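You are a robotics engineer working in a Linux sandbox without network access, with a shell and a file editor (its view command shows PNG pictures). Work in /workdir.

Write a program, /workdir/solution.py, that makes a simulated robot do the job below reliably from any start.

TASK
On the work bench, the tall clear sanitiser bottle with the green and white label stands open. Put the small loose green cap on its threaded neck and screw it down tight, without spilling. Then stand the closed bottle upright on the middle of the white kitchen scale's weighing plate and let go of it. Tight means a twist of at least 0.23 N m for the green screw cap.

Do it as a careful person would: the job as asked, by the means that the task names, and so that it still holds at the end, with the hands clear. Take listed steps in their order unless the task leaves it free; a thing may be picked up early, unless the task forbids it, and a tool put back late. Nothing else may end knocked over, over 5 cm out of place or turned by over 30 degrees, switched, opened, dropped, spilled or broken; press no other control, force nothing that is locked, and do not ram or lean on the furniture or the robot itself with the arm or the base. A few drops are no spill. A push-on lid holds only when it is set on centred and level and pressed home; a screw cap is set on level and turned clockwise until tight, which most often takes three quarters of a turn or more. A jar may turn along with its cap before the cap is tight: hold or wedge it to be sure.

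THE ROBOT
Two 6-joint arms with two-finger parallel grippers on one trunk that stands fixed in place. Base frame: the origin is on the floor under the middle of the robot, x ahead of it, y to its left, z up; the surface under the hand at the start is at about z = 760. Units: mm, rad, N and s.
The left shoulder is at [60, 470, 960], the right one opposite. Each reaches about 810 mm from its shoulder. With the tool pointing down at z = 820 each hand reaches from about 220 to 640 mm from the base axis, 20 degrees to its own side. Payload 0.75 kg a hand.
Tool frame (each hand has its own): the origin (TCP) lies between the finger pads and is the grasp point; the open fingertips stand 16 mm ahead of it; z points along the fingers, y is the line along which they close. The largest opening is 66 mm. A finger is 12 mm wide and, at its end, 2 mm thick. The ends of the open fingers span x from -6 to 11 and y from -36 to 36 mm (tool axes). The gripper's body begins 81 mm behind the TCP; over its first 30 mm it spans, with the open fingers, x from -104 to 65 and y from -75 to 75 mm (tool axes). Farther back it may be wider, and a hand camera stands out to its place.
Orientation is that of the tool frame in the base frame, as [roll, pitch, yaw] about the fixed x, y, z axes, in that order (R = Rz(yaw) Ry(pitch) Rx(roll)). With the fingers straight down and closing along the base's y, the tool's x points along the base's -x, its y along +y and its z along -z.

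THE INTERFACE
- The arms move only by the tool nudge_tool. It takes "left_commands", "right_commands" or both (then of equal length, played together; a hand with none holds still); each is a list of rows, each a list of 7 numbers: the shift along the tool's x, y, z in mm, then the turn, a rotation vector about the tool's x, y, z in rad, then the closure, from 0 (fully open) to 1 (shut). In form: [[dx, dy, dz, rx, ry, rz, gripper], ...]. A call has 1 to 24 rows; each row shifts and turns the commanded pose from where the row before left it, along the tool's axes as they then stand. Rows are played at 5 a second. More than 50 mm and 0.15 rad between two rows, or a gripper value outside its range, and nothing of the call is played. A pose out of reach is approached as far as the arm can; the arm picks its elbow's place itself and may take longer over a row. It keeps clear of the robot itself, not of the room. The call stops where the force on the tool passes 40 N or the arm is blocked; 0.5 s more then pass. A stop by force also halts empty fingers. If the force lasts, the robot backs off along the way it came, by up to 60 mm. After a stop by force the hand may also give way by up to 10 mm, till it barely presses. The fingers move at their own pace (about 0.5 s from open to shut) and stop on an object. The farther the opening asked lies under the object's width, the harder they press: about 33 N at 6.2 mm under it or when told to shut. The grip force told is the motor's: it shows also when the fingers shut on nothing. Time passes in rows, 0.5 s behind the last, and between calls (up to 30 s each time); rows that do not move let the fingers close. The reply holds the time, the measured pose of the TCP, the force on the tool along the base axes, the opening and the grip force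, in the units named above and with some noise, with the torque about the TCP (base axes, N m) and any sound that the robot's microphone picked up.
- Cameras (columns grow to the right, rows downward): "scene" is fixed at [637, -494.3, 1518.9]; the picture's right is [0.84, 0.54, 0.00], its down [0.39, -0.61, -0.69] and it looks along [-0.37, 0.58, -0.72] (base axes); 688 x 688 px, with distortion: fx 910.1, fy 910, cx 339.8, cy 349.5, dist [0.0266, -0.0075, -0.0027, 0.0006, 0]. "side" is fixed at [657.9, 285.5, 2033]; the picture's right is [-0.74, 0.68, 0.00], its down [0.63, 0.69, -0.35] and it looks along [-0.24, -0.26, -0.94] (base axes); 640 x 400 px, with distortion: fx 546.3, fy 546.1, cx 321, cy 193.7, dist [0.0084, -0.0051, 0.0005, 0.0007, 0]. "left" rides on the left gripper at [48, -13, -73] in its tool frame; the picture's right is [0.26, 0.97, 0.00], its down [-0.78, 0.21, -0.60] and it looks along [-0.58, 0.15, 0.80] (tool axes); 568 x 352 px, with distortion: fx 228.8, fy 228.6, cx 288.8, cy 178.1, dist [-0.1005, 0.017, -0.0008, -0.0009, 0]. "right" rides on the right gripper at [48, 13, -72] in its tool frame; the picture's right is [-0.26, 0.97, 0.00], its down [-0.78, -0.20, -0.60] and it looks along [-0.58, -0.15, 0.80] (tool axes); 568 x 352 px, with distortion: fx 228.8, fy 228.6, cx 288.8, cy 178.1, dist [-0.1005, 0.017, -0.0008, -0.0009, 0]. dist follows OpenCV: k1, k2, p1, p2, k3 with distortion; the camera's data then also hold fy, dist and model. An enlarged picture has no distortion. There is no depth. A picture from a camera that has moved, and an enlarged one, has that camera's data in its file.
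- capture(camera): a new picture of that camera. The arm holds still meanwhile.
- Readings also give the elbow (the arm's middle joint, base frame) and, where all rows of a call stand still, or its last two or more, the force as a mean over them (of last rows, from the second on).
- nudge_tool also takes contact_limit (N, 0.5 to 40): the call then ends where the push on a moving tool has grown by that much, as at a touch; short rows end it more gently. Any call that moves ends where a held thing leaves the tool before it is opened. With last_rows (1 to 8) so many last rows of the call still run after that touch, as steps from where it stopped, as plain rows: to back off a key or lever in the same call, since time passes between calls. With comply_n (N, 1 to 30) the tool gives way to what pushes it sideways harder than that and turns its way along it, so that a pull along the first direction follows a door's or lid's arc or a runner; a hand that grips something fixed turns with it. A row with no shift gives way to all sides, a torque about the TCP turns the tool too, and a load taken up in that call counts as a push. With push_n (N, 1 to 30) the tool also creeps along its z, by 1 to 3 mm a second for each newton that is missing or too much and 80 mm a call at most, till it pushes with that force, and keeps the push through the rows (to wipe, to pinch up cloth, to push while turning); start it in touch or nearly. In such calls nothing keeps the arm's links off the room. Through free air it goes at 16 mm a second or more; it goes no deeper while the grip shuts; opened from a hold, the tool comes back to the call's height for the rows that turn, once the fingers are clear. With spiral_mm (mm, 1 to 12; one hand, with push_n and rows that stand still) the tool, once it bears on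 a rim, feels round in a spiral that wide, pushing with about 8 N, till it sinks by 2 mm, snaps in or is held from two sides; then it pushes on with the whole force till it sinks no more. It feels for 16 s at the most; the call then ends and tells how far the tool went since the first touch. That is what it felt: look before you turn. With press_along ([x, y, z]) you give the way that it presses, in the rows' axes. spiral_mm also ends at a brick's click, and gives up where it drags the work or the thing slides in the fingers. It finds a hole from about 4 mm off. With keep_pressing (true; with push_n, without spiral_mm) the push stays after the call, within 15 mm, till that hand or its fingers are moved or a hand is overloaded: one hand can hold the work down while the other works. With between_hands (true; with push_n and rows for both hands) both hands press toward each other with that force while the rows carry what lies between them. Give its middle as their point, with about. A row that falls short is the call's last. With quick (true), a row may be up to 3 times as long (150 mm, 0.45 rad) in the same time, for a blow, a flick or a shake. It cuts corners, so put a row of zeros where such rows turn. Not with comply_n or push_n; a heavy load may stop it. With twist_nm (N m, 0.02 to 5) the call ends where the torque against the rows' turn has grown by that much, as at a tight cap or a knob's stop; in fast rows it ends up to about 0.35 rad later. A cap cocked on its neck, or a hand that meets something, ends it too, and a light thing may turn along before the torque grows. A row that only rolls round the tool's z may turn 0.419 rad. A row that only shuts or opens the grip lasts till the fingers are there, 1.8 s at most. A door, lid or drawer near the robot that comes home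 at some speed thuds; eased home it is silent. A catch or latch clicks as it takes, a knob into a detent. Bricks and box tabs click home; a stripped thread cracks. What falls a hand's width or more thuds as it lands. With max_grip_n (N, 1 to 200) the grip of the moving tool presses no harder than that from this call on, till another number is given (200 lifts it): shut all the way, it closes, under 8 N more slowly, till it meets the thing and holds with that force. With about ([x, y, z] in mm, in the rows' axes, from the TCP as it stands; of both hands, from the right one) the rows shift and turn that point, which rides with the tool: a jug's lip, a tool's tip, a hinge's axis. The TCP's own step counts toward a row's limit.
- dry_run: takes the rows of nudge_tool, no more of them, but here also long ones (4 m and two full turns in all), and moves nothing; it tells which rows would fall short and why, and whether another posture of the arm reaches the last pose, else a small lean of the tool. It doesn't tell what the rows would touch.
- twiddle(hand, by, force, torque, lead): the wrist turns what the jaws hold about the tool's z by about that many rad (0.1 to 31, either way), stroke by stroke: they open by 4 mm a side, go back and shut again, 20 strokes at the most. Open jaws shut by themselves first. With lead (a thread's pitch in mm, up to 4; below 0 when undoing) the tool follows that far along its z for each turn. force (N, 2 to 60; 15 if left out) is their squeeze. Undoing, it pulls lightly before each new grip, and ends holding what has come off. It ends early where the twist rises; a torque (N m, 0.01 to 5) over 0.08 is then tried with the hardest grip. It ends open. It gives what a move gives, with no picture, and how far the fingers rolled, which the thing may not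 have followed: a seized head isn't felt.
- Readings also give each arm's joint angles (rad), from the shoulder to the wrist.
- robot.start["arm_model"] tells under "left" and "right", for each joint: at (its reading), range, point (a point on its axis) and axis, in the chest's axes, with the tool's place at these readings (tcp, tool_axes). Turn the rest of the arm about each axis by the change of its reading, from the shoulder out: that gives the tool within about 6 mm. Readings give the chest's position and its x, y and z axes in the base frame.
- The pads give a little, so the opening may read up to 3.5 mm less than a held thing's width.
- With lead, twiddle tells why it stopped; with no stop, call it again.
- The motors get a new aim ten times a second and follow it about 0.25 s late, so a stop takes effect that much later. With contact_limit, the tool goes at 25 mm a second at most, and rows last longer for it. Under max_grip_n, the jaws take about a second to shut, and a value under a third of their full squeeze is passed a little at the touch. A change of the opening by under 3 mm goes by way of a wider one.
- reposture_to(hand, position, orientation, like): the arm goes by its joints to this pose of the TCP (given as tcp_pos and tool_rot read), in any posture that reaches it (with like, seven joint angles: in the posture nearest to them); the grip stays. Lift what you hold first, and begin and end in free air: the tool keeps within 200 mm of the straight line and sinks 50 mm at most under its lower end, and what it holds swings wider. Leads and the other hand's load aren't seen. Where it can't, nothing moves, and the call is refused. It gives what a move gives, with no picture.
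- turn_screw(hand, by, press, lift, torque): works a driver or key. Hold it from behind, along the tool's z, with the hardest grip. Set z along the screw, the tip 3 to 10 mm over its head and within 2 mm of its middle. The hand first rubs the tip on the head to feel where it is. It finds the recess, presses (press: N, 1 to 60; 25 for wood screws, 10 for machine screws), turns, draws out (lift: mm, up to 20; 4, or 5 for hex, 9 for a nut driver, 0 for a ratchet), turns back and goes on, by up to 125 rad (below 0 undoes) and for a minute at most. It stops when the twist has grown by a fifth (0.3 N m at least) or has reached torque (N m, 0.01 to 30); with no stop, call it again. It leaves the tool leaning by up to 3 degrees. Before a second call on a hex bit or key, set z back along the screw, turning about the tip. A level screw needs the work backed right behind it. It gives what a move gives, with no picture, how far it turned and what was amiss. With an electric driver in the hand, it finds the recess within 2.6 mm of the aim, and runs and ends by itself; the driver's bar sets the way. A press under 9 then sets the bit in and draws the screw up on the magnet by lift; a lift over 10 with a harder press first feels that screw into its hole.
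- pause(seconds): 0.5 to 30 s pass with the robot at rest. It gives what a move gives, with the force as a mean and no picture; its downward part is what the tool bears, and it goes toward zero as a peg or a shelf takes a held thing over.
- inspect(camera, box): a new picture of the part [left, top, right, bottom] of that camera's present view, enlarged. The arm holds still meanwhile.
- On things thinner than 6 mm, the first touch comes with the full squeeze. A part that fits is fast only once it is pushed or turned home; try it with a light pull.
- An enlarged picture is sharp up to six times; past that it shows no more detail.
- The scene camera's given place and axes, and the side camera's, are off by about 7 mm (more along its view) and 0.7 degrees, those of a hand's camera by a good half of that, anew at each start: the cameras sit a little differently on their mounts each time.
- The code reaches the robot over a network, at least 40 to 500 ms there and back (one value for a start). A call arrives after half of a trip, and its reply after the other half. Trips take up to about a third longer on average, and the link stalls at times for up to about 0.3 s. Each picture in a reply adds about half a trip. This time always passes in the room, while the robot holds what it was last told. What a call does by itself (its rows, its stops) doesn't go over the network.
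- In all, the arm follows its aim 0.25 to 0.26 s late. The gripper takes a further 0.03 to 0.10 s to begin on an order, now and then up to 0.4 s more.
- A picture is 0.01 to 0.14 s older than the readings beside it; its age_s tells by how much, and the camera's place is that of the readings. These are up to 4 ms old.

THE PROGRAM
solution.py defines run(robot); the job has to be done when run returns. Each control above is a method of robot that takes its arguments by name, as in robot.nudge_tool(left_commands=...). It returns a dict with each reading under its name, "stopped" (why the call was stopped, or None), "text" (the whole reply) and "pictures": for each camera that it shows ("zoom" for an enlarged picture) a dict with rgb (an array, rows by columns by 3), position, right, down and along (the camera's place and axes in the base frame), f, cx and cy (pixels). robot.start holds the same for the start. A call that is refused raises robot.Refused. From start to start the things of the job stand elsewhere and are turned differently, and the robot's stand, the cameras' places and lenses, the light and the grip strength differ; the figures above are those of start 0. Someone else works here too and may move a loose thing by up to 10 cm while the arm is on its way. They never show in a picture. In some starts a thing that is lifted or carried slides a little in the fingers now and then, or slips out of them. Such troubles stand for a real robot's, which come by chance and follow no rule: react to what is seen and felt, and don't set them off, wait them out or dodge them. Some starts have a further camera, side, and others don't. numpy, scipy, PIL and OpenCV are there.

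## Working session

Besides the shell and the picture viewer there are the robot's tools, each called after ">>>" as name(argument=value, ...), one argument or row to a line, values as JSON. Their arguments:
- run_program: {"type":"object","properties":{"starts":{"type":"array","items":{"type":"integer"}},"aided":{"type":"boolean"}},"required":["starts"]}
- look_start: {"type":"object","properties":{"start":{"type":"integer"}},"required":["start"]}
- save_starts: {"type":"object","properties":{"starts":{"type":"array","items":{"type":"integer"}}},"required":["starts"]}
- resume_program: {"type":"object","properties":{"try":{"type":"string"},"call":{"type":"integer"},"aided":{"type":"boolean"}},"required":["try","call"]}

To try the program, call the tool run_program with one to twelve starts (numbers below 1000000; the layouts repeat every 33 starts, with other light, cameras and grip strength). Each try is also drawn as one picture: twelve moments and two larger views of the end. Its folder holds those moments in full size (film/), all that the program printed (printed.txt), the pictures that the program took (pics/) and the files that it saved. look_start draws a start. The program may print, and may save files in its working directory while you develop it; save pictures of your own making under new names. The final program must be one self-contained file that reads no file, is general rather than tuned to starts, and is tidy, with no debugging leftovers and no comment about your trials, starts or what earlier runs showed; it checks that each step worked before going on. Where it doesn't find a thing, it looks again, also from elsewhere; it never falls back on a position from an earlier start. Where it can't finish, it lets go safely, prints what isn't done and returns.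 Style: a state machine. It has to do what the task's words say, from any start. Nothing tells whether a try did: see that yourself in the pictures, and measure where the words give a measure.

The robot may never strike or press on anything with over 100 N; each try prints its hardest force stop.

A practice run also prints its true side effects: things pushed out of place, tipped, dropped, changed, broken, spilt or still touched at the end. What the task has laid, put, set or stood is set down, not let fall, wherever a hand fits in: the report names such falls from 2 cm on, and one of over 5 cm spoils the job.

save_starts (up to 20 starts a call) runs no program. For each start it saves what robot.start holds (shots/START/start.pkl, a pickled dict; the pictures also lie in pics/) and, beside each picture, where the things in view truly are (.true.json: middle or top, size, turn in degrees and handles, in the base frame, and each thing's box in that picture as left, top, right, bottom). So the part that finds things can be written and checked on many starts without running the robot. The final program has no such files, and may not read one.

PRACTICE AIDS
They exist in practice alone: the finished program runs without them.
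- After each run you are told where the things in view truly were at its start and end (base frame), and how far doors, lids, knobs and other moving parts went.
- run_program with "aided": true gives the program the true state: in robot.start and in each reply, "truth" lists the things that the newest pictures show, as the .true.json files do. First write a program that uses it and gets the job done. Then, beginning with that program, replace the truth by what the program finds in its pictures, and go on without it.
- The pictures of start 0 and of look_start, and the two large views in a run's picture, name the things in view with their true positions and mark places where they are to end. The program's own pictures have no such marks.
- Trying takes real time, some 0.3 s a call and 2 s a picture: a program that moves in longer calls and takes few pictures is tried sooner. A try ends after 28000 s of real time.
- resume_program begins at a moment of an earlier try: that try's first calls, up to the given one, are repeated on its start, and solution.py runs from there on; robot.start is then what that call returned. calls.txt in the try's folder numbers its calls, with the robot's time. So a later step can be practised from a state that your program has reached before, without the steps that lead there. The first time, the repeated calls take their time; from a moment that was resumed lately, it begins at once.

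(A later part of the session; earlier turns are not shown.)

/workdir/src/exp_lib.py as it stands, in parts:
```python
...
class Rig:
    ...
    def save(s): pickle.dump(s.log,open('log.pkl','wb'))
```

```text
truly, at the end (base frame, mm): sanitiser refill bottle middle [471.0, 112.0, 866.0], turned 172.0 degrees; kitchen scale pan top [470.0, 112.0, 778.0], turned 180.0 degrees; green screw cap middle [471.0, 112.0, 948.0], turned 111.0 degrees; kitchen scale tare button middle [415.0, 216.0, 779.0], slid to -0.0 (shut 0.0, open 2.0); kitchen scale middle [470.0, 130.0, 769.0], turned 180.0 degrees; large white pump head middle [581.0, -440.0, 992.0], slid to -0.0 (shut 0.0, open 14.0); white spray button middle [570.0, -300.0, 871.0], slid to -0.0 (shut 0.0, open 5.0); clear spray cover middle [570.0, -300.0, 867.0], turned 165.0 degrees; small orange pump middle [575.0, -215.0, 871.0], slid to -0.0 (shut 0.0, open 6.0); white spray top middle [570.0, -300.0, 813.0], turned 165.0 degrees; large white pump top middle [585.0, -445.0, 869.0], turned -146.0 degrees; orange pump top middle [570.0, -215.0, 812.0], turned 4.0 degrees; pink spray button middle [570.0, -130.0, 871.0], slid to -0.0 (shut 0.0, open 5.0); clear spray cover middle [570.0, -130.0, 867.0], turned -170.0 degrees; small white-topped spray bottle middle [570.0, -300.0, 805.0], turned 165.0 degrees; pink spray top middle [570.0, -130.0, 813.0], turned -170.0 degrees
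truly, parts that move: kitchen scale tare button slides from 0 (shut) to 2 (open) mm: -0 at the start, -0 to -0 on the way, -0 at the end; pink spray button slides from 0 (shut) to 5 (open) mm: -0 at the start, -0 to -0 on the way, -0 at the end; large white pump head slides from 0 (shut) to 14 (open) mm: -0 at the start, -0 to -0 on the way, -0 at the end; small orange pump slides from 0 (shut) to 6 (open) mm: -0 at the start, -0 to -0 on the way, -0 at the end; white spray button slides from 0 (shut) to 5 (open) mm: -0 at the start, -0 to -0 on the way, -0 at the end; blue spray button slides from 0 (shut) to 5 (open) mm: -0 at the start, -0 to -0 on the way, -0 at the end
The cap is firm at a twist of 0.39 N m, after 354 degrees.
Done: the closed bottle stands 2 mm from the middle of the weighing plate.

start 2005: the program ran to its end; ended at 183 s after 166 calls; force stops 0; side effects: none; picture: runs/024_start2005/film.png
truly, at the start (base frame, mm): sanitiser refill bottle middle [392.0, -40.0, 848.0], turned -158.0 degrees; kitchen scale pan top [470.0, 112.0, 778.0], turned -180.0 degrees; pink spray button middle [570.0, -130.0, 871.0], slid to -0.0 (shut 0.0, open 5.0); clear spray cover middle [570.0, -130.0, 867.0], turned -170.0 degrees; green screw cap middle [430.0, -190.0, 768.0], turned -180.0 degrees; small orange pump middle [575.0, -215.0, 871.0], slid to -0.0 (shut 0.0, open 6.0); pink spray top middle [570.0, -130.0, 813.0], turned -170.0 degrees; orange pump top middle [570.0, -215.0, 812.0], turned 4.0 degrees; white spray button middle [570.0, -300.0, 871.0], slid to -0.0 (shut 0.0, open 5.0); kitchen scale tare button middle [415.0, 216.0, 779.0], slid to -0.0 (shut 0.0, open 2.0); clear spray cover middle [570.0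, -300.0, 867.0], turned 165.0 degrees; kitchen scale middle [470.0, 130.0, 769.0], turned -180.0 degrees; white spray top middle [570.0, -300.0, 813.0], turned 165.0 degrees; small pink-topped spray bottle middle [570.0, -130.0, 805.0], turned -170.0 degrees; large white pump head middle [581.0, -440.0, 992.0], slid to -0.0 (shut 0.0, open 14.0); small orange-topped lotion bottle middle [570.0, -215.0, 805.0], turned 4.0 degrees
truly, at the end (base frame, mm): sanitiser refill bottle middle [469.0, 113.0, 866.0], turned -158.0 degrees; kitchen scale pan top [470.0, 112.0, 778.0], turned 180.0 degrees; green screw cap middle [469.0, 113.0, 948.0], turned -112.0 degrees; kitchen scale tare button middle [415.0, 216.0, 779.0], slid to -0.0 (shut 0.0, open 2.0); kitchen scale middle [470.0, 130.0, 769.0], turned 180.0 degrees; large white pump head middle [581.0, -440.0, 992.0], slid to -0.0 (shut 0.0, open 14.0); white spray button middle [570.0, -300.0, 871.0], slid to -0.0 (shut 0.0, open 5.0); clear spray cover middle [570.0, -300.0, 867.0], turned 165.0 degrees; small orange pump middle [575.0, -215.0, 871.0], slid to -0.0 (shut 0.0, open 6.0); white spray top middle [570.0, -300.0, 813.0], turned 165.0 degrees; large white pump top middle [585.0, -445.0, 869.0], turned -146.0 degrees; orange pump top middle [570.0, -215.0, 812.0], turned 4.0 degrees; pink spray button middle [570.0, -130.0, 871.0], slid to -0.0 (shut 0.0, open 5.0); clear spray cover middle [570.0, -130.0, 867.0], turned -170.0 degrees; small white-topped spray bottle middle [570.0, -300.0, 805.0], turned 165.0 degrees; pink spray top middle [570.0, -130.0, 813.0], turned -170.0 degrees
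truly, parts that move: pink spray button slides from 0 (shut) to 5 (open) mm: -0 at the start, -0 to -0 on the way, -0 at the end; small orange pump slides from 0 (shut) to 6 (open) mm: -0 at the start, -0 to -0 on the way, -0 at the end; white spray button slides from 0 (shut) to 5 (open) mm: -0 at the start, -0 to -0 on the way, -0 at the end; kitchen scale tare button slides from 0 (shut) to 2 (open) mm: -0 at the start, -0 to -0 on the way, -0 at the end; large white pump head slides from 0 (shut) to 14 (open) mm: -0 at the start, -0 to -0 on the way, -0 at the end; blue spray button slides from 0 (shut) to 5 (open) mm: -0 at the start, -0 to -0 on the way, -0 at the end
The cap is firm at a twist of 0.41 N m, after 355 degrees.
Done: the closed bottle stands 2 mm from the middle of the weighing plate.

start 2006: the program ran to its end; ended at 166 s after 169 calls; force stops 0; side effects: none; picture: runs/024_start2006/film.png
truly, at the start (base frame, mm): sanitiser refill bottle middle [390.0, -55.0, 848.0], turned -34.0 degrees; kitchen scale pan top [470.0, 112.0, 778.0], turned 180.0 degrees; large white pump head middle [581.0, -440.0, 992.0], slid to -0.0 (shut 0.0, open 14.0); white spray button middle [570.0, -300.0, 871.0], slid to -0.0 (shut 0.0, open 5.0); clear spray cover middle [570.0, -300.0, 867.0], turned 165.0 degrees; small orange pump middle [575.0, -215.0, 871.0], slid to -0.0 (shut 0.0, open 6.0); white spray top middle [570.0, -300.0, 813.0], turned 165.0 degrees; large white pump top middle [585.0, -445.0, 869.0], turned -146.0 degrees; orange pump top middle [570.0, -215.0, 812.0], turned 4.0 degrees; pink spray button middle [570.0, -130.0, 871.0], slid to -0.0 (shut 0.0, open 5.0); clear spray cover middle [570.0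, -130.0, 867.0], turned -170.0 degrees; small white-topped spray bottle middle [570.0, -300.0, 805.0], turned 165.0 degrees; green screw cap middle [430.0, -190.0, 768.0], turned 180.0 degrees; small orange-topped lotion bottle middle [570.0, -215.0, 805.0], turned 4.0 degrees; pink spray top middle [570.0, -130.0, 813.0], turned -170.0 degrees; large white-topped pump bottle middle [585.0, -445.0, 858.0], turned -146.0 degrees
truly, at the end (base frame, mm): sanitiser refill bottle middle [476.0, 112.0, 866.0], turned -32.0 degrees; kitchen scale pan top [470.0, 112.0, 778.0], turned 180.0 degrees; green screw cap middle [476.0, 112.0, 948.0], turned -102.0 degrees; kitchen scale tare button middle [415.0, 216.0, 779.0], slid to -0.0 (shut 0.0, open 2.0); kitchen scale middle [470.0, 130.0, 769.0], turned 180.0 degrees; large white pump head middle [581.0, -440.0, 992.0], slid to -0.0 (shut 0.0, open 14.0); white spray button middle [570.0, -300.0, 871.0], slid to -0.0 (shut 0.0, open 5.0); clear spray cover middle [570.0, -300.0, 867.0], turned 165.0 degrees; small orange pump middle [575.0, -215.0, 871.0], slid to -0.0 (shut 0.0, open 6.0); large white pump top middle [585.0, -445.0, 869.0], turned -146.0 degrees; white spray top middle [570.0, -300.0, 813.0], turned 165.0 degrees; orange pump top middle [570.0, -215.0, 812.0], turned 4.0 degrees; pink spray button middle [570.0, -130.0, 871.0], slid to -0.0 (shut 0.0, open 5.0); clear spray cover middle [570.0, -130.0, 867.0], turned -170.0 degrees; small white-topped spray bottle middle [570.0, -300.0, 805.0], turned 165.0 degrees; pink spray top middle [570.0, -130.0, 813.0], turned -170.0 degrees
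truly, parts that move: large white pump head slides from 0 (shut) to 14 (open) mm: -0 at the start, -0 to -0 on the way, -0 at the end; white spray button slides from 0 (shut) to 5 (open) mm: -0 at the start, -0 to -0 on the way, -0 at the end; small orange pump slides from 0 (shut) to 6 (open) mm: -0 at the start, -0 to -0 on the way, -0 at the end; pink spray button slides from 0 (shut) to 5 (open) mm: -0 at the start, -0 to -0 on the way, -0 at the end; kitchen scale tare button slides from 0 (shut) to 2 (open) mm: -0 at the start, -0 to -0 on the way, -0 at the end; blue spray button slides from 0 (shut) to 5 (open) mm: -0 at the start, -0 to -0 on the way, -0 at the end
The cap is firm at a twist of 0.42 N m, after 356 degrees.
Done: the closed bottle stands 6 mm from the middle of the weighing plate.

start 2007: the program ran to its end; ended at 175 s after 175 calls; force stops 0; side effects: none; picture: runs/024_start2007/film.png
truly, at the start (base frame, mm): sanitiser refill bottle middle [467.0, 17.0, 848.0], turned -80.0 degrees; kitchen scale pan top [470.0, 162.0, 778.0], turned -180.0 degrees; kitchen scale tare button middle [415.0, 266.0, 779.0], slid to -0.0 (shut 0.0, open 2.0); kitchen scale middle [470.0, 180.0, 769.0], turned -180.0 degrees; green screw cap middle [430.0, -140.0, 768.0], turned -180.0 degrees; pink spray button middle [570.0, -80.0, 871.0], slid to -0.0 (shut 0.0, open 5.0); clear spray cover middle [570.0, -80.0, 867.0], turned -170.0 degrees; small orange pump middle [575.0, -165.0, 871.0], slid to -0.0 (shut 0.0, open 6.0); pink spray top middle [570.0, -80.0, 813.0], turned -170.0 degrees; orange pump top middle [570.0, -165.0, 812.0], turned 4.0 degrees; white spray button middle [570.0, -250.0, 871.0], slid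 to -0.0 (shut 0.0, open 5.0); clear spray cover middle [570.0, -250.0, 867.0], turned 165.0 degrees; white spray top middle [570.0, -250.0, 813.0], turned 165.0 degrees; small pink-topped spray bottle middle [570.0, -80.0, 805.0], turned -170.0 degrees; small orange-topped lotion bottle middle [570.0, -165.0, 805.0], turned 4.0 degrees; small white-topped spray bottle middle [570.0, -250.0, 805.0], turned 165.0 degrees
truly, at the end (base frame, mm): sanitiser refill bottle middle [475.0, 157.0, 866.0], turned -82.0 degrees; kitchen scale pan top [470.0, 162.0, 778.0], turned 180.0 degrees; green screw cap middle [475.0, 157.0, 948.0], turned 115.0 degrees; kitchen scale tare button middle [415.0, 266.0, 779.0], slid to -0.0 (shut 0.0, open 2.0); kitchen scale middle [470.0, 180.0, 769.0], turned 180.0 degrees; large white pump head middle [581.0, -390.0, 992.0], slid to -0.0 (shut 0.0, open 14.0); large white pump top middle [585.0, -395.0, 869.0], turned -146.0 degrees; white spray button middle [570.0, -250.0, 871.0], slid to -0.0 (shut 0.0, open 5.0); clear spray cover middle [570.0, -250.0, 867.0], turned 165.0 degrees; white spray top middle [570.0, -250.0, 813.0], turned 165.0 degrees; small orange pump middle [575.0, -165.0, 871.0], slid to -0.0 (shut 0.0, open 6.0); large white-topped pump bottle middle [585.0, -395.0, 858.0], turned -146.0 degrees; orange pump top middle [570.0, -165.0, 812.0], turned 4.0 degrees; small white-topped spray bottle middle [570.0, -250.0, 805.0], turned 165.0 degrees; blue spray button middle [720.0, 40.0, 871.0], slid to -0.0 (shut 0.0, open 5.0); clear spray cover middle [720.0, 40.0, 867.0], turned 180.0 degrees
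truly, parts that move: kitchen scale tare button slides from 0 (shut) to 2 (open) mm: -0 at the start, -0 to -0 on the way, -0 at the end; pink spray button slides from 0 (shut) to 5 (open) mm: -0 at the start, -0 to -0 on the way, -0 at the end; small orange pump slides from 0 (shut) to 6 (open) mm: -0 at the start, -0 to -0 on the way, -0 at the end; white spray button slides from 0 (shut) to 5 (open) mm: -0 at the start, -0 to -0 on the way, -0 at the end; large white pump head slides from 0 (shut) to 14 (open) mm: -0 at the start, -0 to -0 on the way, -0 at the end; blue spray button slides from 0 (shut) to 5 (open) mm: -0 at the start, -0 to -0 on the way, -0 at the end
The cap is firm at a twist of 0.38 N m, after 351 degrees.
Done: the closed bottle stands 6 mm from the middle of the weighing plate.

start 2008: the program ran to its end; ended at 190 s after 171 calls; force stops 0; side effects: none; picture: runs/024_start2008/film.png
truly, at the start (base frame, mm): sanitiser refill bottle middle [347.0, -32.0, 848.0], turned -5.0 degrees; kitchen scale pan top [470.0, 112.0, 778.0], turned -180.0 degrees; kitchen scale tare button middle [415.0, 216.0, 779.0], slid to -0.0 (shut 0.0, open 2.0); kitchen scale middle [470.0, 130.0, 769.0], turned -180.0 degrees; green screw cap middle [430.0, -190.0, 768.0], turned -180.0 degrees; pink spray button middle [570.0, -130.0, 871.0], slid to -0.0 (shut 0.0, open 5.0); clear spray cover middle [570.0, -130.0, 867.0], turned -170.0 degrees; small orange pump middle [575.0, -215.0, 871.0], slid to -0.0 (shut 0.0, open 6.0); pink spray top middle [570.0, -130.0, 813.0], turned -170.0 degrees; orange pump top middle [570.0, -215.0, 812.0], turned 4.0 degrees; white spray button middle [570.0, -300.0, 871.0], slid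 to -0.0 (shut 0.0, open 5.0); clear spray cover middle [570.0, -300.0, 867.0], turned 165.0 degrees; small pink-topped spray bottle middle [570.0, -130.0, 805.0], turned -170.0 degrees; white spray top middle [570.0, -300.0, 813.0], turned 165.0 degrees; small orange-topped lotion bottle middle [570.0, -215.0, 805.0], turned 4.0 degrees
truly, at the end (base frame, mm): sanitiser refill bottle middle [465.0, 105.0, 866.0], turned -1.0 degrees; kitchen scale pan top [470.0, 112.0, 778.0], turned -180.0 degrees; green screw cap middle [465.0, 105.0, 948.0], turned -99.0 degrees; kitchen scale tare button middle [415.0, 216.0, 779.0], slid to -0.0 (shut 0.0, open 2.0); kitchen scale middle [470.0, 130.0, 769.0], turned -180.0 degrees; large white pump head middle [581.0, -440.0, 992.0], slid to -0.0 (shut 0.0, open 14.0); white spray button middle [570.0, -300.0, 871.0], slid to -0.0 (shut 0.0, open 5.0); clear spray cover middle [570.0, -300.0, 867.0], turned 165.0 degrees; small orange pump middle [575.0, -215.0, 871.0], slid to -0.0 (shut 0.0, open 6.0); white spray top middle [570.0, -300.0, 813.0], turned 165.0 degrees; large white pump top middle [585.0, -445.0, 869.0], turned -146.0 degrees; orange pump top middle [570.0, -215.0, 812.0], turned 4.0 degrees; pink spray button middle [570.0, -130.0, 871.0], slid to -0.0 (shut 0.0, open 5.0); clear spray cover middle [570.0, -130.0, 867.0], turned -170.0 degrees; small white-topped spray bottle middle [570.0, -300.0, 805.0], turned 165.0 degrees; pink spray top middle [570.0, -130.0, 813.0], turned -170.0 degrees
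truly, parts that move: kitchen scale tare button slides from 0 (shut) to 2 (open) mm: -0 at the start, -0 to -0 on the way, -0 at the end; pink spray button slides from 0 (shut) to 5 (open) mm: -0 at the start, -0 to -0 on the way, -0 at the end; small orange pump slides from 0 (shut) to 6 (open) mm: -0 at the start, -0 to -0 on the way, -0 at the end; white spray button slides from 0 (shut) to 5 (open) mm: -0 at the start, -0 to -0 on the way, -0 at the end; large white pump head slides from 0 (shut) to 14 (open) mm: -0 at the start, -0 to -0 on the way, -0 at the end; blue spray button slides from 0 (shut) to 5 (open) mm: -0 at the start, -0 to -0 on the way, -0 at the end
The cap is firm at a twist of 0.36 N m, after 354 degrees.
Done: the closed bottle stands 7 mm from the middle of the weighing plate.

start 2009: the program ran to its end; ended at 217 s after 224 calls; force stops 0; side effects: none; picture: runs/024_start2009/film.png
truly, at the start (base frame, mm): sanitiser refill bottle middle [475.0, -88.0, 848.0], turned 133.0 degrees; kitchen scale pan top [470.0, 112.0, 778.0], turned 180.0 degrees; green screw cap middle [430.0, -190.0, 768.0], turned 180.0 degrees; pink spray button middle [570.0, -130.0, 871.0], slid to -0.0 (shut 0.0, open 5.0); clear spray cover middle [570.0, -130.0, 867.0], turned -170.0 degrees; small orange pump middle [575.0, -215.0, 871.0], slid to -0.0 (shut 0.0, open 6.0); pink spray top middle [570.0, -130.0, 813.0], turned -170.0 degrees; orange pump top middle [570.0, -215.0, 812.0], turned 4.0 degrees; white spray button middle [570.0, -300.0, 871.0], slid to -0.0 (shut 0.0, open 5.0); clear spray cover middle [570.0, -300.0, 867.0], turned 165.0 degrees; kitchen scale tare button middle [415.0, 216.0, 779.0],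 slid to -0.0 (shut 0.0, open 2.0); small pink-topped spray bottle middle [570.0, -130.0, 805.0], turned -170.0 degrees; white spray top middle [570.0, -300.0, 813.0], turned 165.0 degrees; small orange-topped lotion bottle middle [570.0, -215.0, 805.0], turned 4.0 degrees; kitchen scale middle [470.0, 130.0, 769.0], turned 180.0 degrees; small white-topped spray bottle middle [570.0, -300.0, 805.0], turned 165.0 degrees
truly, at the end (base frame, mm): sanitiser refill bottle middle [475.0, 113.0, 866.0], turned 134.0 degrees; kitchen scale pan top [470.0, 112.0, 778.0], turned 180.0 degrees; green screw cap middle [475.0, 113.0, 948.0], turned -95.0 degrees; kitchen scale tare button middle [415.0, 216.0, 779.0], slid to -0.0 (shut 0.0, open 2.0); kitchen scale middle [470.0, 130.0, 769.0], turned 180.0 degrees; large white pump head middle [581.0, -440.0, 992.0], slid to -0.0 (shut 0.0, open 14.0); white spray button middle [570.0, -300.0, 871.0], slid to -0.0 (shut 0.0, open 5.0); clear spray cover middle [570.0, -300.0, 867.0], turned 165.0 degrees; small orange pump middle [575.0, -215.0, 871.0], slid to -0.0 (shut 0.0, open 6.0); white spray top middle [570.0, -300.0, 813.0], turned 165.0 degrees; large white pump top middle [585.0, -445.0, 869.0], turned -146.0 degrees; orange pump top middle [570.0, -215.0, 812.0], turned 4.0 degrees; pink spray button middle [570.0, -130.0, 871.0], slid to -0.0 (shut 0.0, open 5.0); clear spray cover middle [570.0, -130.0, 867.0], turned -170.0 degrees; small white-topped spray bottle middle [570.0, -300.0, 805.0], turned 165.0 degrees; pink spray top middle [570.0, -130.0, 813.0], turned -170.0 degrees
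truly, parts that move: pink spray button slides from 0 (shut) to 5 (open) mm: -0 at the start, -0 to -0 on the way, -0 at the end; small orange pump slides from 0 (shut) to 6 (open) mm: -0 at the start, -0 to -0 on the way, -0 at the end; white spray button slides from 0 (shut) to 5 (open) mm: -0 at the start, -0 to -0 on the way, -0 at the end; kitchen scale tare button slides from 0 (shut) to 2 (open) mm: -0 at the start, -0 to -0 on the way, -0 at the end; large white pump head slides from 0 (shut) to 14 (open) mm: -0 at the start, -0 to -0 on the way, -0 at the end; blue spray button slides from 0 (shut) to 5 (open) mm: -0 at the start, -0 to -0 on the way, -0 at the end
shift_bottle: stopped in row 9 (left hand): the held thing left the tool; the commanded pose is now the measured one
shift_bottle: stopped in row 8 (left hand): the held thing left the tool; the commanded pose is now the measured one
The cap is firm at a twist of 0.38 N m, after 363 degrees.
Done: the closed bottle stands 5 mm from the middle of the weighing plate.

start 2010: the program ran to its end; ended at 172 s after 173 calls; force stops 0; side effects: none; picture: runs/024_start2010/film.png
truly, at the start (base frame, mm): sanitiser refill bottle middle [515.0, -22.0, 848.0], turned -30.0 degrees; kitchen scale pan top [520.0, 162.0, 778.0], turned -180.0 degrees; green screw cap middle [480.0, -140.0, 768.0], turned -180.0 degrees; white spray button middle [620.0, -250.0, 871.0], slid to -0.0 (shut 0.0, open 5.0); clear spray cover middle [620.0, -250.0, 867.0], turned 165.0 degrees; small orange pump middle [625.0, -165.0, 871.0], slid to -0.0 (shut 0.0, open 6.0); kitchen scale tare button middle [465.0, 266.0, 779.0], slid to -0.0 (shut 0.0, open 2.0); white spray top middle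 [620.0, -250.0, 813.0], turned 165.0 degrees; orange pump top middle [620.0, -165.0, 812.0], turned 4.0 degrees; large white pump head middle [631.0, -390.0, 992.0], slid to -0.0 (shut 0.0, open 14.0); pink spray button middle [620.0, -80.0, 871.0], slid to -0.0 (shut 0.0, open 5.0); clear spray cover middle [620.0, -80.0, 867.0], turned -170.0 degrees; kitchen scale middle [520.0, 180.0, 769.0], turned -180.0 degrees; pink spray top middle [620.0, -80.0, 813.0], turned -170.0 degrees; large white pump top middle [635.0, -395.0, 869.0], turned -146.0 degrees; small orange-topped lotion bottle middle [620.0, -165.0, 805.0], turned 4.0 degrees
truly, at the end (base frame, mm): sanitiser refill bottle middle [517.0, 169.0, 866.0], turned -33.0 degrees; kitchen scale pan top [520.0, 162.0, 778.0], turned -180.0 degrees; green screw cap middle [517.0, 169.0, 948.0], turned -154.0 degrees; kitchen scale tare button middle [465.0, 266.0, 779.0], slid to -0.0 (shut 0.0, open 2.0); kitchen scale middle [520.0, 180.0, 769.0], turned -180.0 degrees; large white pump head middle [631.0, -390.0, 992.0], slid to -0.0 (shut 0.0, open 14.0); large white pump top middle [635.0, -395.0, 869.0], turned -146.0 degrees; white spray button middle [620.0, -250.0, 871.0], slid to -0.0 (shut 0.0, open 5.0); clear spray cover middle [620.0, -250.0, 867.0], turned 165.0 degrees; white spray top middle [620.0, -250.0, 813.0], turned 165.0 degrees; blue spray button middle [770.0, 40.0, 871.0], slid to -0.0 (shut 0.0, open 5.0); clear spray cover middle [770.0, 40.0, 867.0], turned 180.0 degrees; blue spray top middle [770.0, 40.0, 813.0], turned 180.0 degrees; small orange pump middle [625.0, -165.0, 871.0], slid to -0.0 (shut 0.0, open 6.0); large white-topped pump bottle middle [635.0, -395.0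, 858.0], turned -146.0 degrees; orange pump top middle [620.0, -165.0, 812.0], turned 4.0 degrees
truly, parts that move: white spray button slides from 0 (shut) to 5 (open) mm: -0 at the start, -0 to -0 on the way, -0 at the end; small orange pump slides from 0 (shut) to 6 (open) mm: -0 at the start, -0 to -0 on the way, -0 at the end; kitchen scale tare button slides from 0 (shut) to 2 (open) mm: -0 at the start, -0 to -0 on the way, -0 at the end; large white pump head slides from 0 (shut) to 14 (open) mm: -0 at the start, -0 to -0 on the way, -0 at the end; pink spray button slides from 0 (shut) to 5 (open) mm: -0 at the start, -0 to -0 on the way, -0 at the end; blue spray button slides from 0 (shut) to 5 (open) mm: -0 at the start, -0 to -0 on the way, -0 at the end
The cap is firm at a twist of 0.35 N m, after 360 degrees.
Done: the closed bottle stands 10 mm from the middle of the weighing plate.

start 2011: the program ran to its end; ended at 171 s after 167 calls; force stops 0; side effects: none; picture: runs/024_start2011/film.png
truly, at the start (base frame, mm): sanitiser refill bottle middle [452.0, -90.0, 848.0], turned 148.0 degrees; kitchen scale pan top [470.0, 112.0, 778.0], turned 180.0 degrees; small orange pump middle [575.0, -215.0, 871.0], slid to -0.0 (shut 0.0, open 6.0); pink spray button middle [570.0, -130.0, 871.0], slid to -0.0 (shut 0.0, open 5.0); green screw cap middle [430.0, -190.0, 768.0], turned 180.0 degrees; clear spray cover middle [570.0, -130.0, 867.0], turned -170.0 degrees; white spray button middle [570.0, -300.0, 871.0], slid to -0.0 (shut 0.0, open 5.0); clear spray cover middle [570.0, -300.0, 867.0], turned 165.0 degrees; orange pump top middle [570.0, -215.0, 812.0], turned 4.0 degrees; pink spray top middle [570.0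, -130.0, 813.0], turned -170.0 degrees; white spray top middle [570.0, -300.0, 813.0], turned 165.0 degrees; small orange-topped lotion bottle middle [570.0, -215.0, 805.0], turned 4.0 degrees; large white pump head middle [581.0, -440.0, 992.0], slid to -0.0 (shut 0.0, open 14.0); small pink-topped spray bottle middle [570.0, -130.0, 805.0], turned -170.0 degrees; small white-topped spray bottle middle [570.0, -300.0, 805.0], turned 165.0 degrees; large white pump top middle [585.0, -445.0, 869.0], turned -146.0 degrees
truly, at the end (base frame, mm): sanitiser refill bottle middle [478.0, 109.0, 866.0], turned 149.0 degrees; kitchen scale pan top [470.0, 112.0, 778.0], turned 180.0 degrees; green screw cap middle [478.0, 109.0, 948.0], turned -146.0 degrees; kitchen scale tare button middle [415.0, 216.0, 779.0], slid to -0.0 (shut 0.0, open 2.0); kitchen scale middle [470.0, 130.0, 769.0], turned 180.0 degrees; large white pump head middle [581.0, -440.0, 992.0], slid to -0.0 (shut 0.0, open 14.0); white spray button middle [570.0, -300.0, 871.0], slid to -0.0 (shut 0.0, open 5.0); clear spray cover middle [570.0, -300.0, 867.0], turned 165.0 degrees; small orange pump middle [575.0, -215.0, 871.0], slid to -0.0 (shut 0.0, open 6.0); white spray top middle [570.0, -300.0, 813.0], turned 165.0 degrees; large white pump top middle [585.0, -445.0, 869.0], turned -146.0 degrees; orange pump top middle [570.0, -215.0, 812.0], turned 4.0 degrees; pink spray button middle [570.0, -130.0, 871.0], slid to -0.0 (shut 0.0, open 5.0); clear spray cover middle [570.0, -130.0, 867.0], turned -170.0 degrees; small white-topped spray bottle middle [570.0, -300.0, 805.0], turned 165.0 degrees; pink spray top middle [570.0, -130.0, 813.0], turned -170.0 degrees
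truly, parts that move: small orange pump slides from 0 (shut) to 6 (open) mm: -0 at the start, -0 to -0 on the way, -0 at the end; pink spray button slides from 0 (shut) to 5 (open) mm: -0 at the start, -0 to -0 on the way, -0 at the end; white spray button slides from 0 (shut) to 5 (open) mm: -0 at the start, -0 to -0 on the way, -0 at the end; large white pump head slides from 0 (shut) to 14 (open) mm: -0 at the start, -0 to -0 on the way, -0 at the end; kitchen scale tare button slides from 0 (shut) to 2 (open) mm: -0 at the start, -0 to -0 on the way, -0 at the end; blue spray button slides from 0 (shut) to 5 (open) mm: -0 at the start, -0 to -0 on the way, -0 at the end
The cap is firm at a twist of 0.38 N m, after 353 degrees.
Done: the closed bottle stands 8 mm from the middle of the weighing plate.

start 2012: the program ran to its end; ended at 244 s after 193 calls; force stops 0; side effects: none; picture: runs/024_start2012/film.png
truly, at the start (base frame, mm): sanitiser refill bottle middle [352.0, -38.0, 848.0], turned -107.0 degrees; kitchen scale pan top [470.0, 112.0, 778.0], turned 180.0 degrees; green screw cap middle [430.0, -190.0, 768.0], turned 180.0 degrees; pink spray button middle [570.0, -130.0, 871.0], slid to -0.0 (shut 0.0, open 5.0); clear spray cover middle [570.0, -130.0, 867.0], turned -170.0 degrees; small orange pump middle [575.0, -215.0, 871.0], slid to -0.0 (shut 0.0, open 6.0); kitchen scale tare button middle [415.0, 216.0, 779.0], slid to -0.0 (shut 0.0, open 2.0); pink spray top middle [570.0, -130.0, 813.0], turned -170.0 degrees; orange pump top middle [570.0, -215.0, 812.0], turned 4.0 degrees; white spray button middle [570.0, -300.0, 871.0], slid to -0.0 (shut 0.0, open 5.0); kitchen scale middle [470.0, 130.0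, 769.0], turned 180.0 degrees; clear spray cover middle [570.0, -300.0, 867.0], turned 165.0 degrees; white spray top middle [570.0, -300.0, 813.0], turned 165.0 degrees; small pink-topped spray bottle middle [570.0, -130.0, 805.0], turned -170.0 degrees; small orange-topped lotion bottle middle [570.0, -215.0, 805.0], turned 4.0 degrees; small white-topped spray bottle middle [570.0, -300.0, 805.0], turned 165.0 degrees
truly, at the end (base frame, mm): sanitiser refill bottle middle [472.0, 109.0, 866.0], turned -110.0 degrees; kitchen scale pan top [470.0, 112.0, 778.0], turned 180.0 degrees; green screw cap middle [472.0, 109.0, 948.0], turned -102.0 degrees; kitchen scale tare button middle [415.0, 216.0, 779.0], slid to -0.0 (shut 0.0, open 2.0); kitchen scale middle [470.0, 130.0, 769.0], turned 180.0 degrees; large white pump head middle [581.0, -440.0, 992.0], slid to -0.0 (shut 0.0, open 14.0); white spray button middle [570.0, -300.0, 871.0], slid to -0.0 (shut 0.0, open 5.0); clear spray cover middle [570.0, -300.0, 867.0], turned 165.0 degrees; small orange pump middle [575.0, -215.0, 871.0], slid to -0.0 (shut 0.0, open 6.0); white spray top middle [570.0, -300.0, 813.0], turned 165.0 degrees; large white pump top middle [585.0, -445.0, 869.0], turned -146.0 degrees; orange pump top middle [570.0, -215.0, 812.0], turned 4.0 degrees; pink spray button middle [570.0, -130.0, 871.0], slid to -0.0 (shut 0.0, open 5.0); clear spray cover middle [570.0, -130.0, 867.0], turned -170.0 degrees; small white-topped spray bottle middle [570.0, -300.0, 805.0], turned 165.0 degrees; pink spray top middle [570.0, -130.0, 813.0], turned -170.0 degrees
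truly, parts that move: pink spray button slides from 0 (shut) to 5 (open) mm: -0 at the start, -0 to -0 on the way, -0 at the end; small orange pump slides from 0 (shut) to 6 (open) mm: -0 at the start, -0 to -0 on the way, -0 at the end; kitchen scale tare button slides from 0 (shut) to 2 (open) mm: -0 at the start, -0 to -0 on the way, -0 at the end; white spray button slides from 0 (shut) to 5 (open) mm: -0 at the start, -0 to -0 on the way, -0 at the end; large white pump head slides from 0 (shut) to 14 (open) mm: -0 at the start, -0 to -0 on the way, -0 at the end; blue spray button slides from 0 (shut) to 5 (open) mm: -0 at the start, -0 to -0 on the way, -0 at the end
shift_bottle: stopped in row 1 (left hand): the held thing left the tool; the commanded pose is now the measured one
The cap is firm at a twist of 0.46 N m, after 370 degrees.
Done: the closed bottle stands 2 mm from the middle of the weighing plate.
```

```bash
cd /workdir && python3 - <<'E'
from PIL import Image, ImageDraw
import glob
sheet=Image.new('RGB',(1600,1200))
for i,s in enumerate(range(2001,2013)):
    f=sorted(glob.glob(f'runs/024_start{s}/film/*.png'))
    f=[p for p in f if p.split('/')[-1][:2].isdigit()]
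    im=Image.open(f[-1]).convert('RGB').crop((120,0,520,400))
    ImageDraw.Draw(im).text((5,5),str(s),fill=(255,255,0))
    sheet.paste(im,((i%4)*400,(i//4)*400))
sheet.save('ends_024.png')
E
cmp solution.py runs/024_start2012/solution.py && echo "same file as tried"
```

```text
same file as tried
```

View /workdir/ends_024.png

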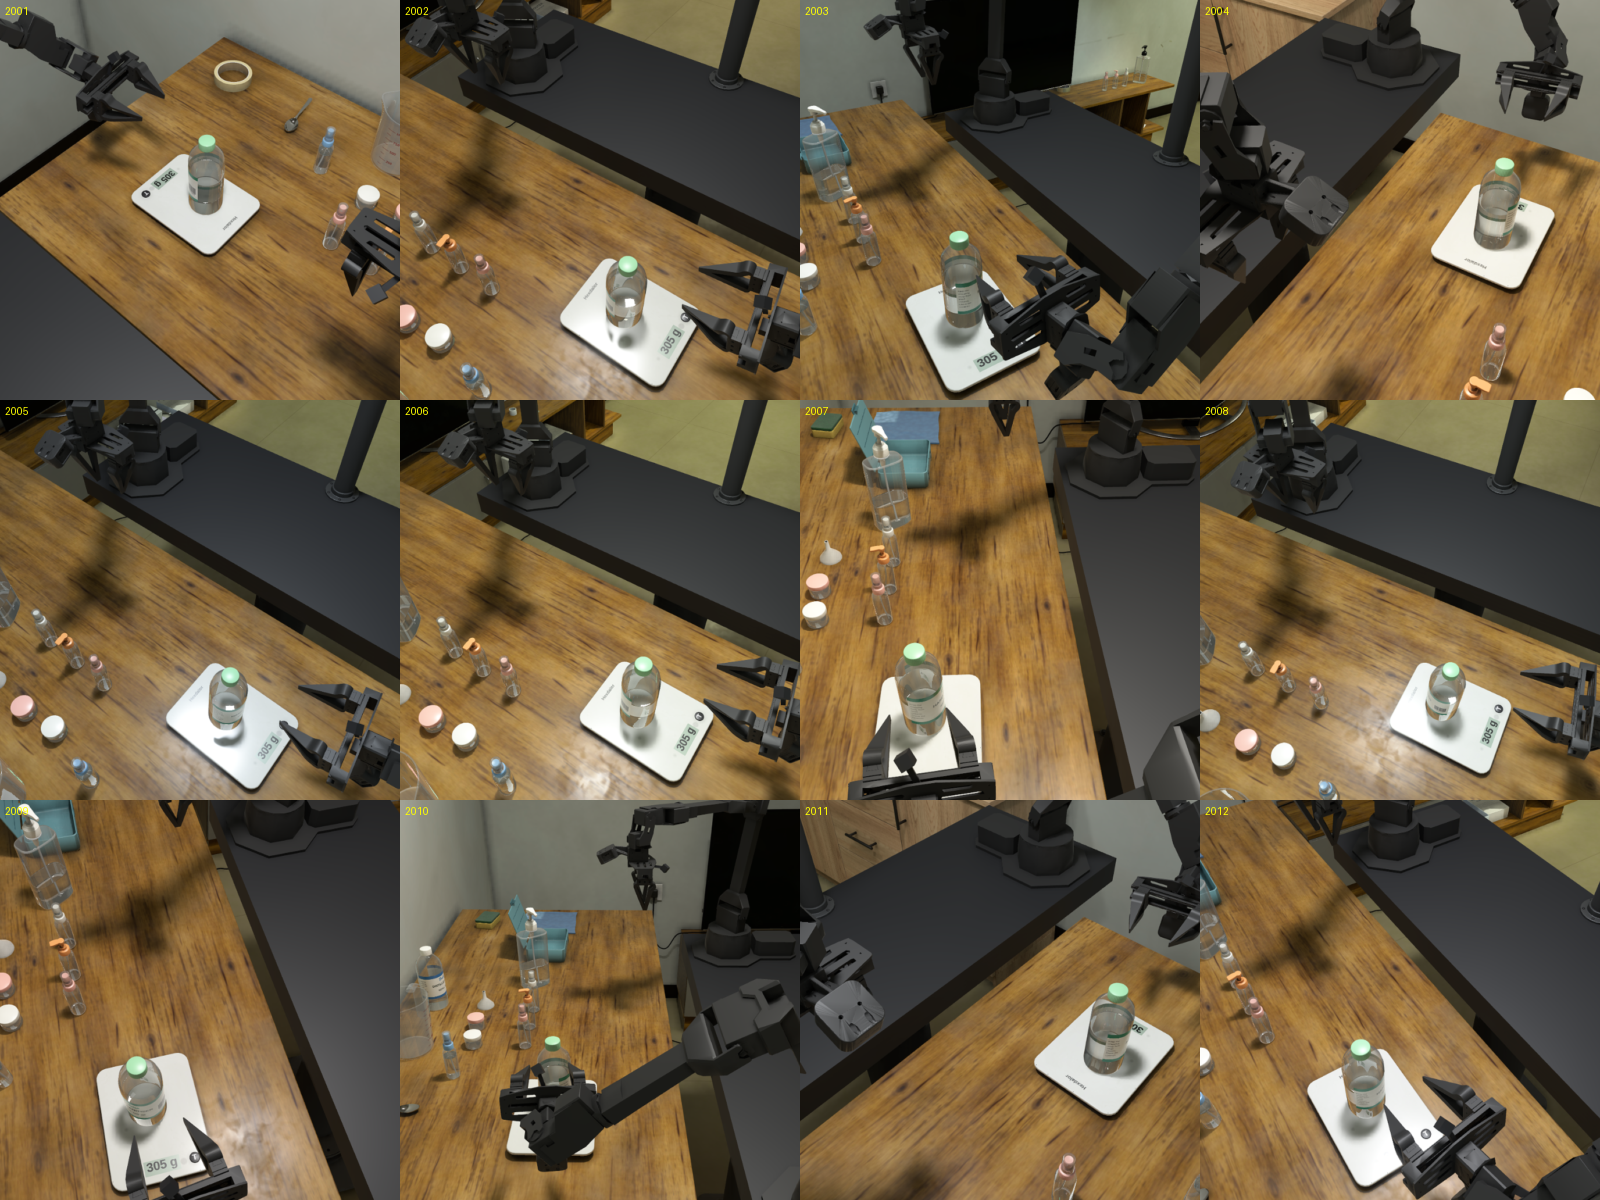

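View /workdir/runs/024_start2002/film.png

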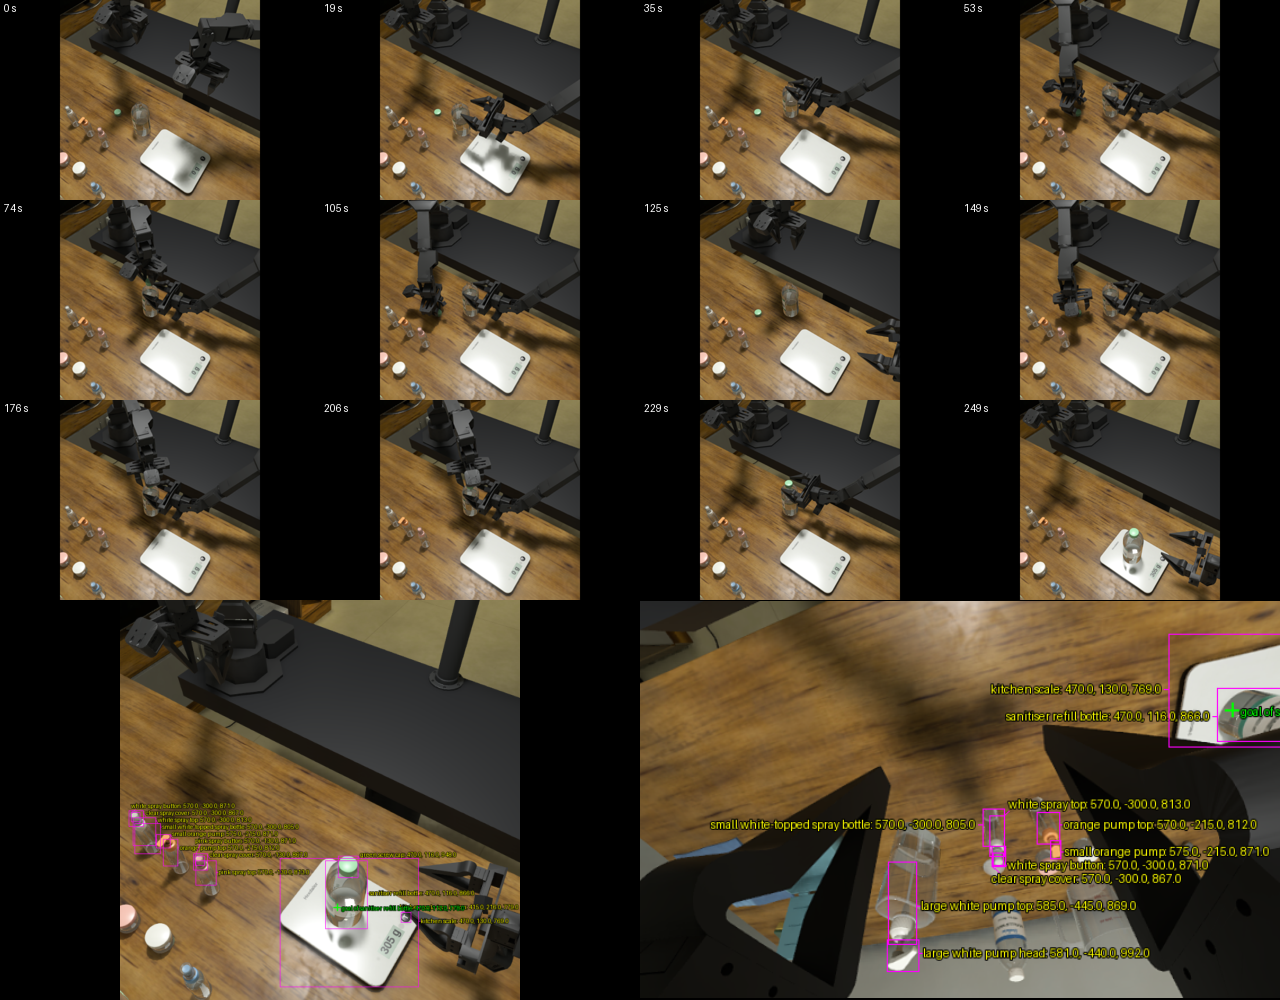

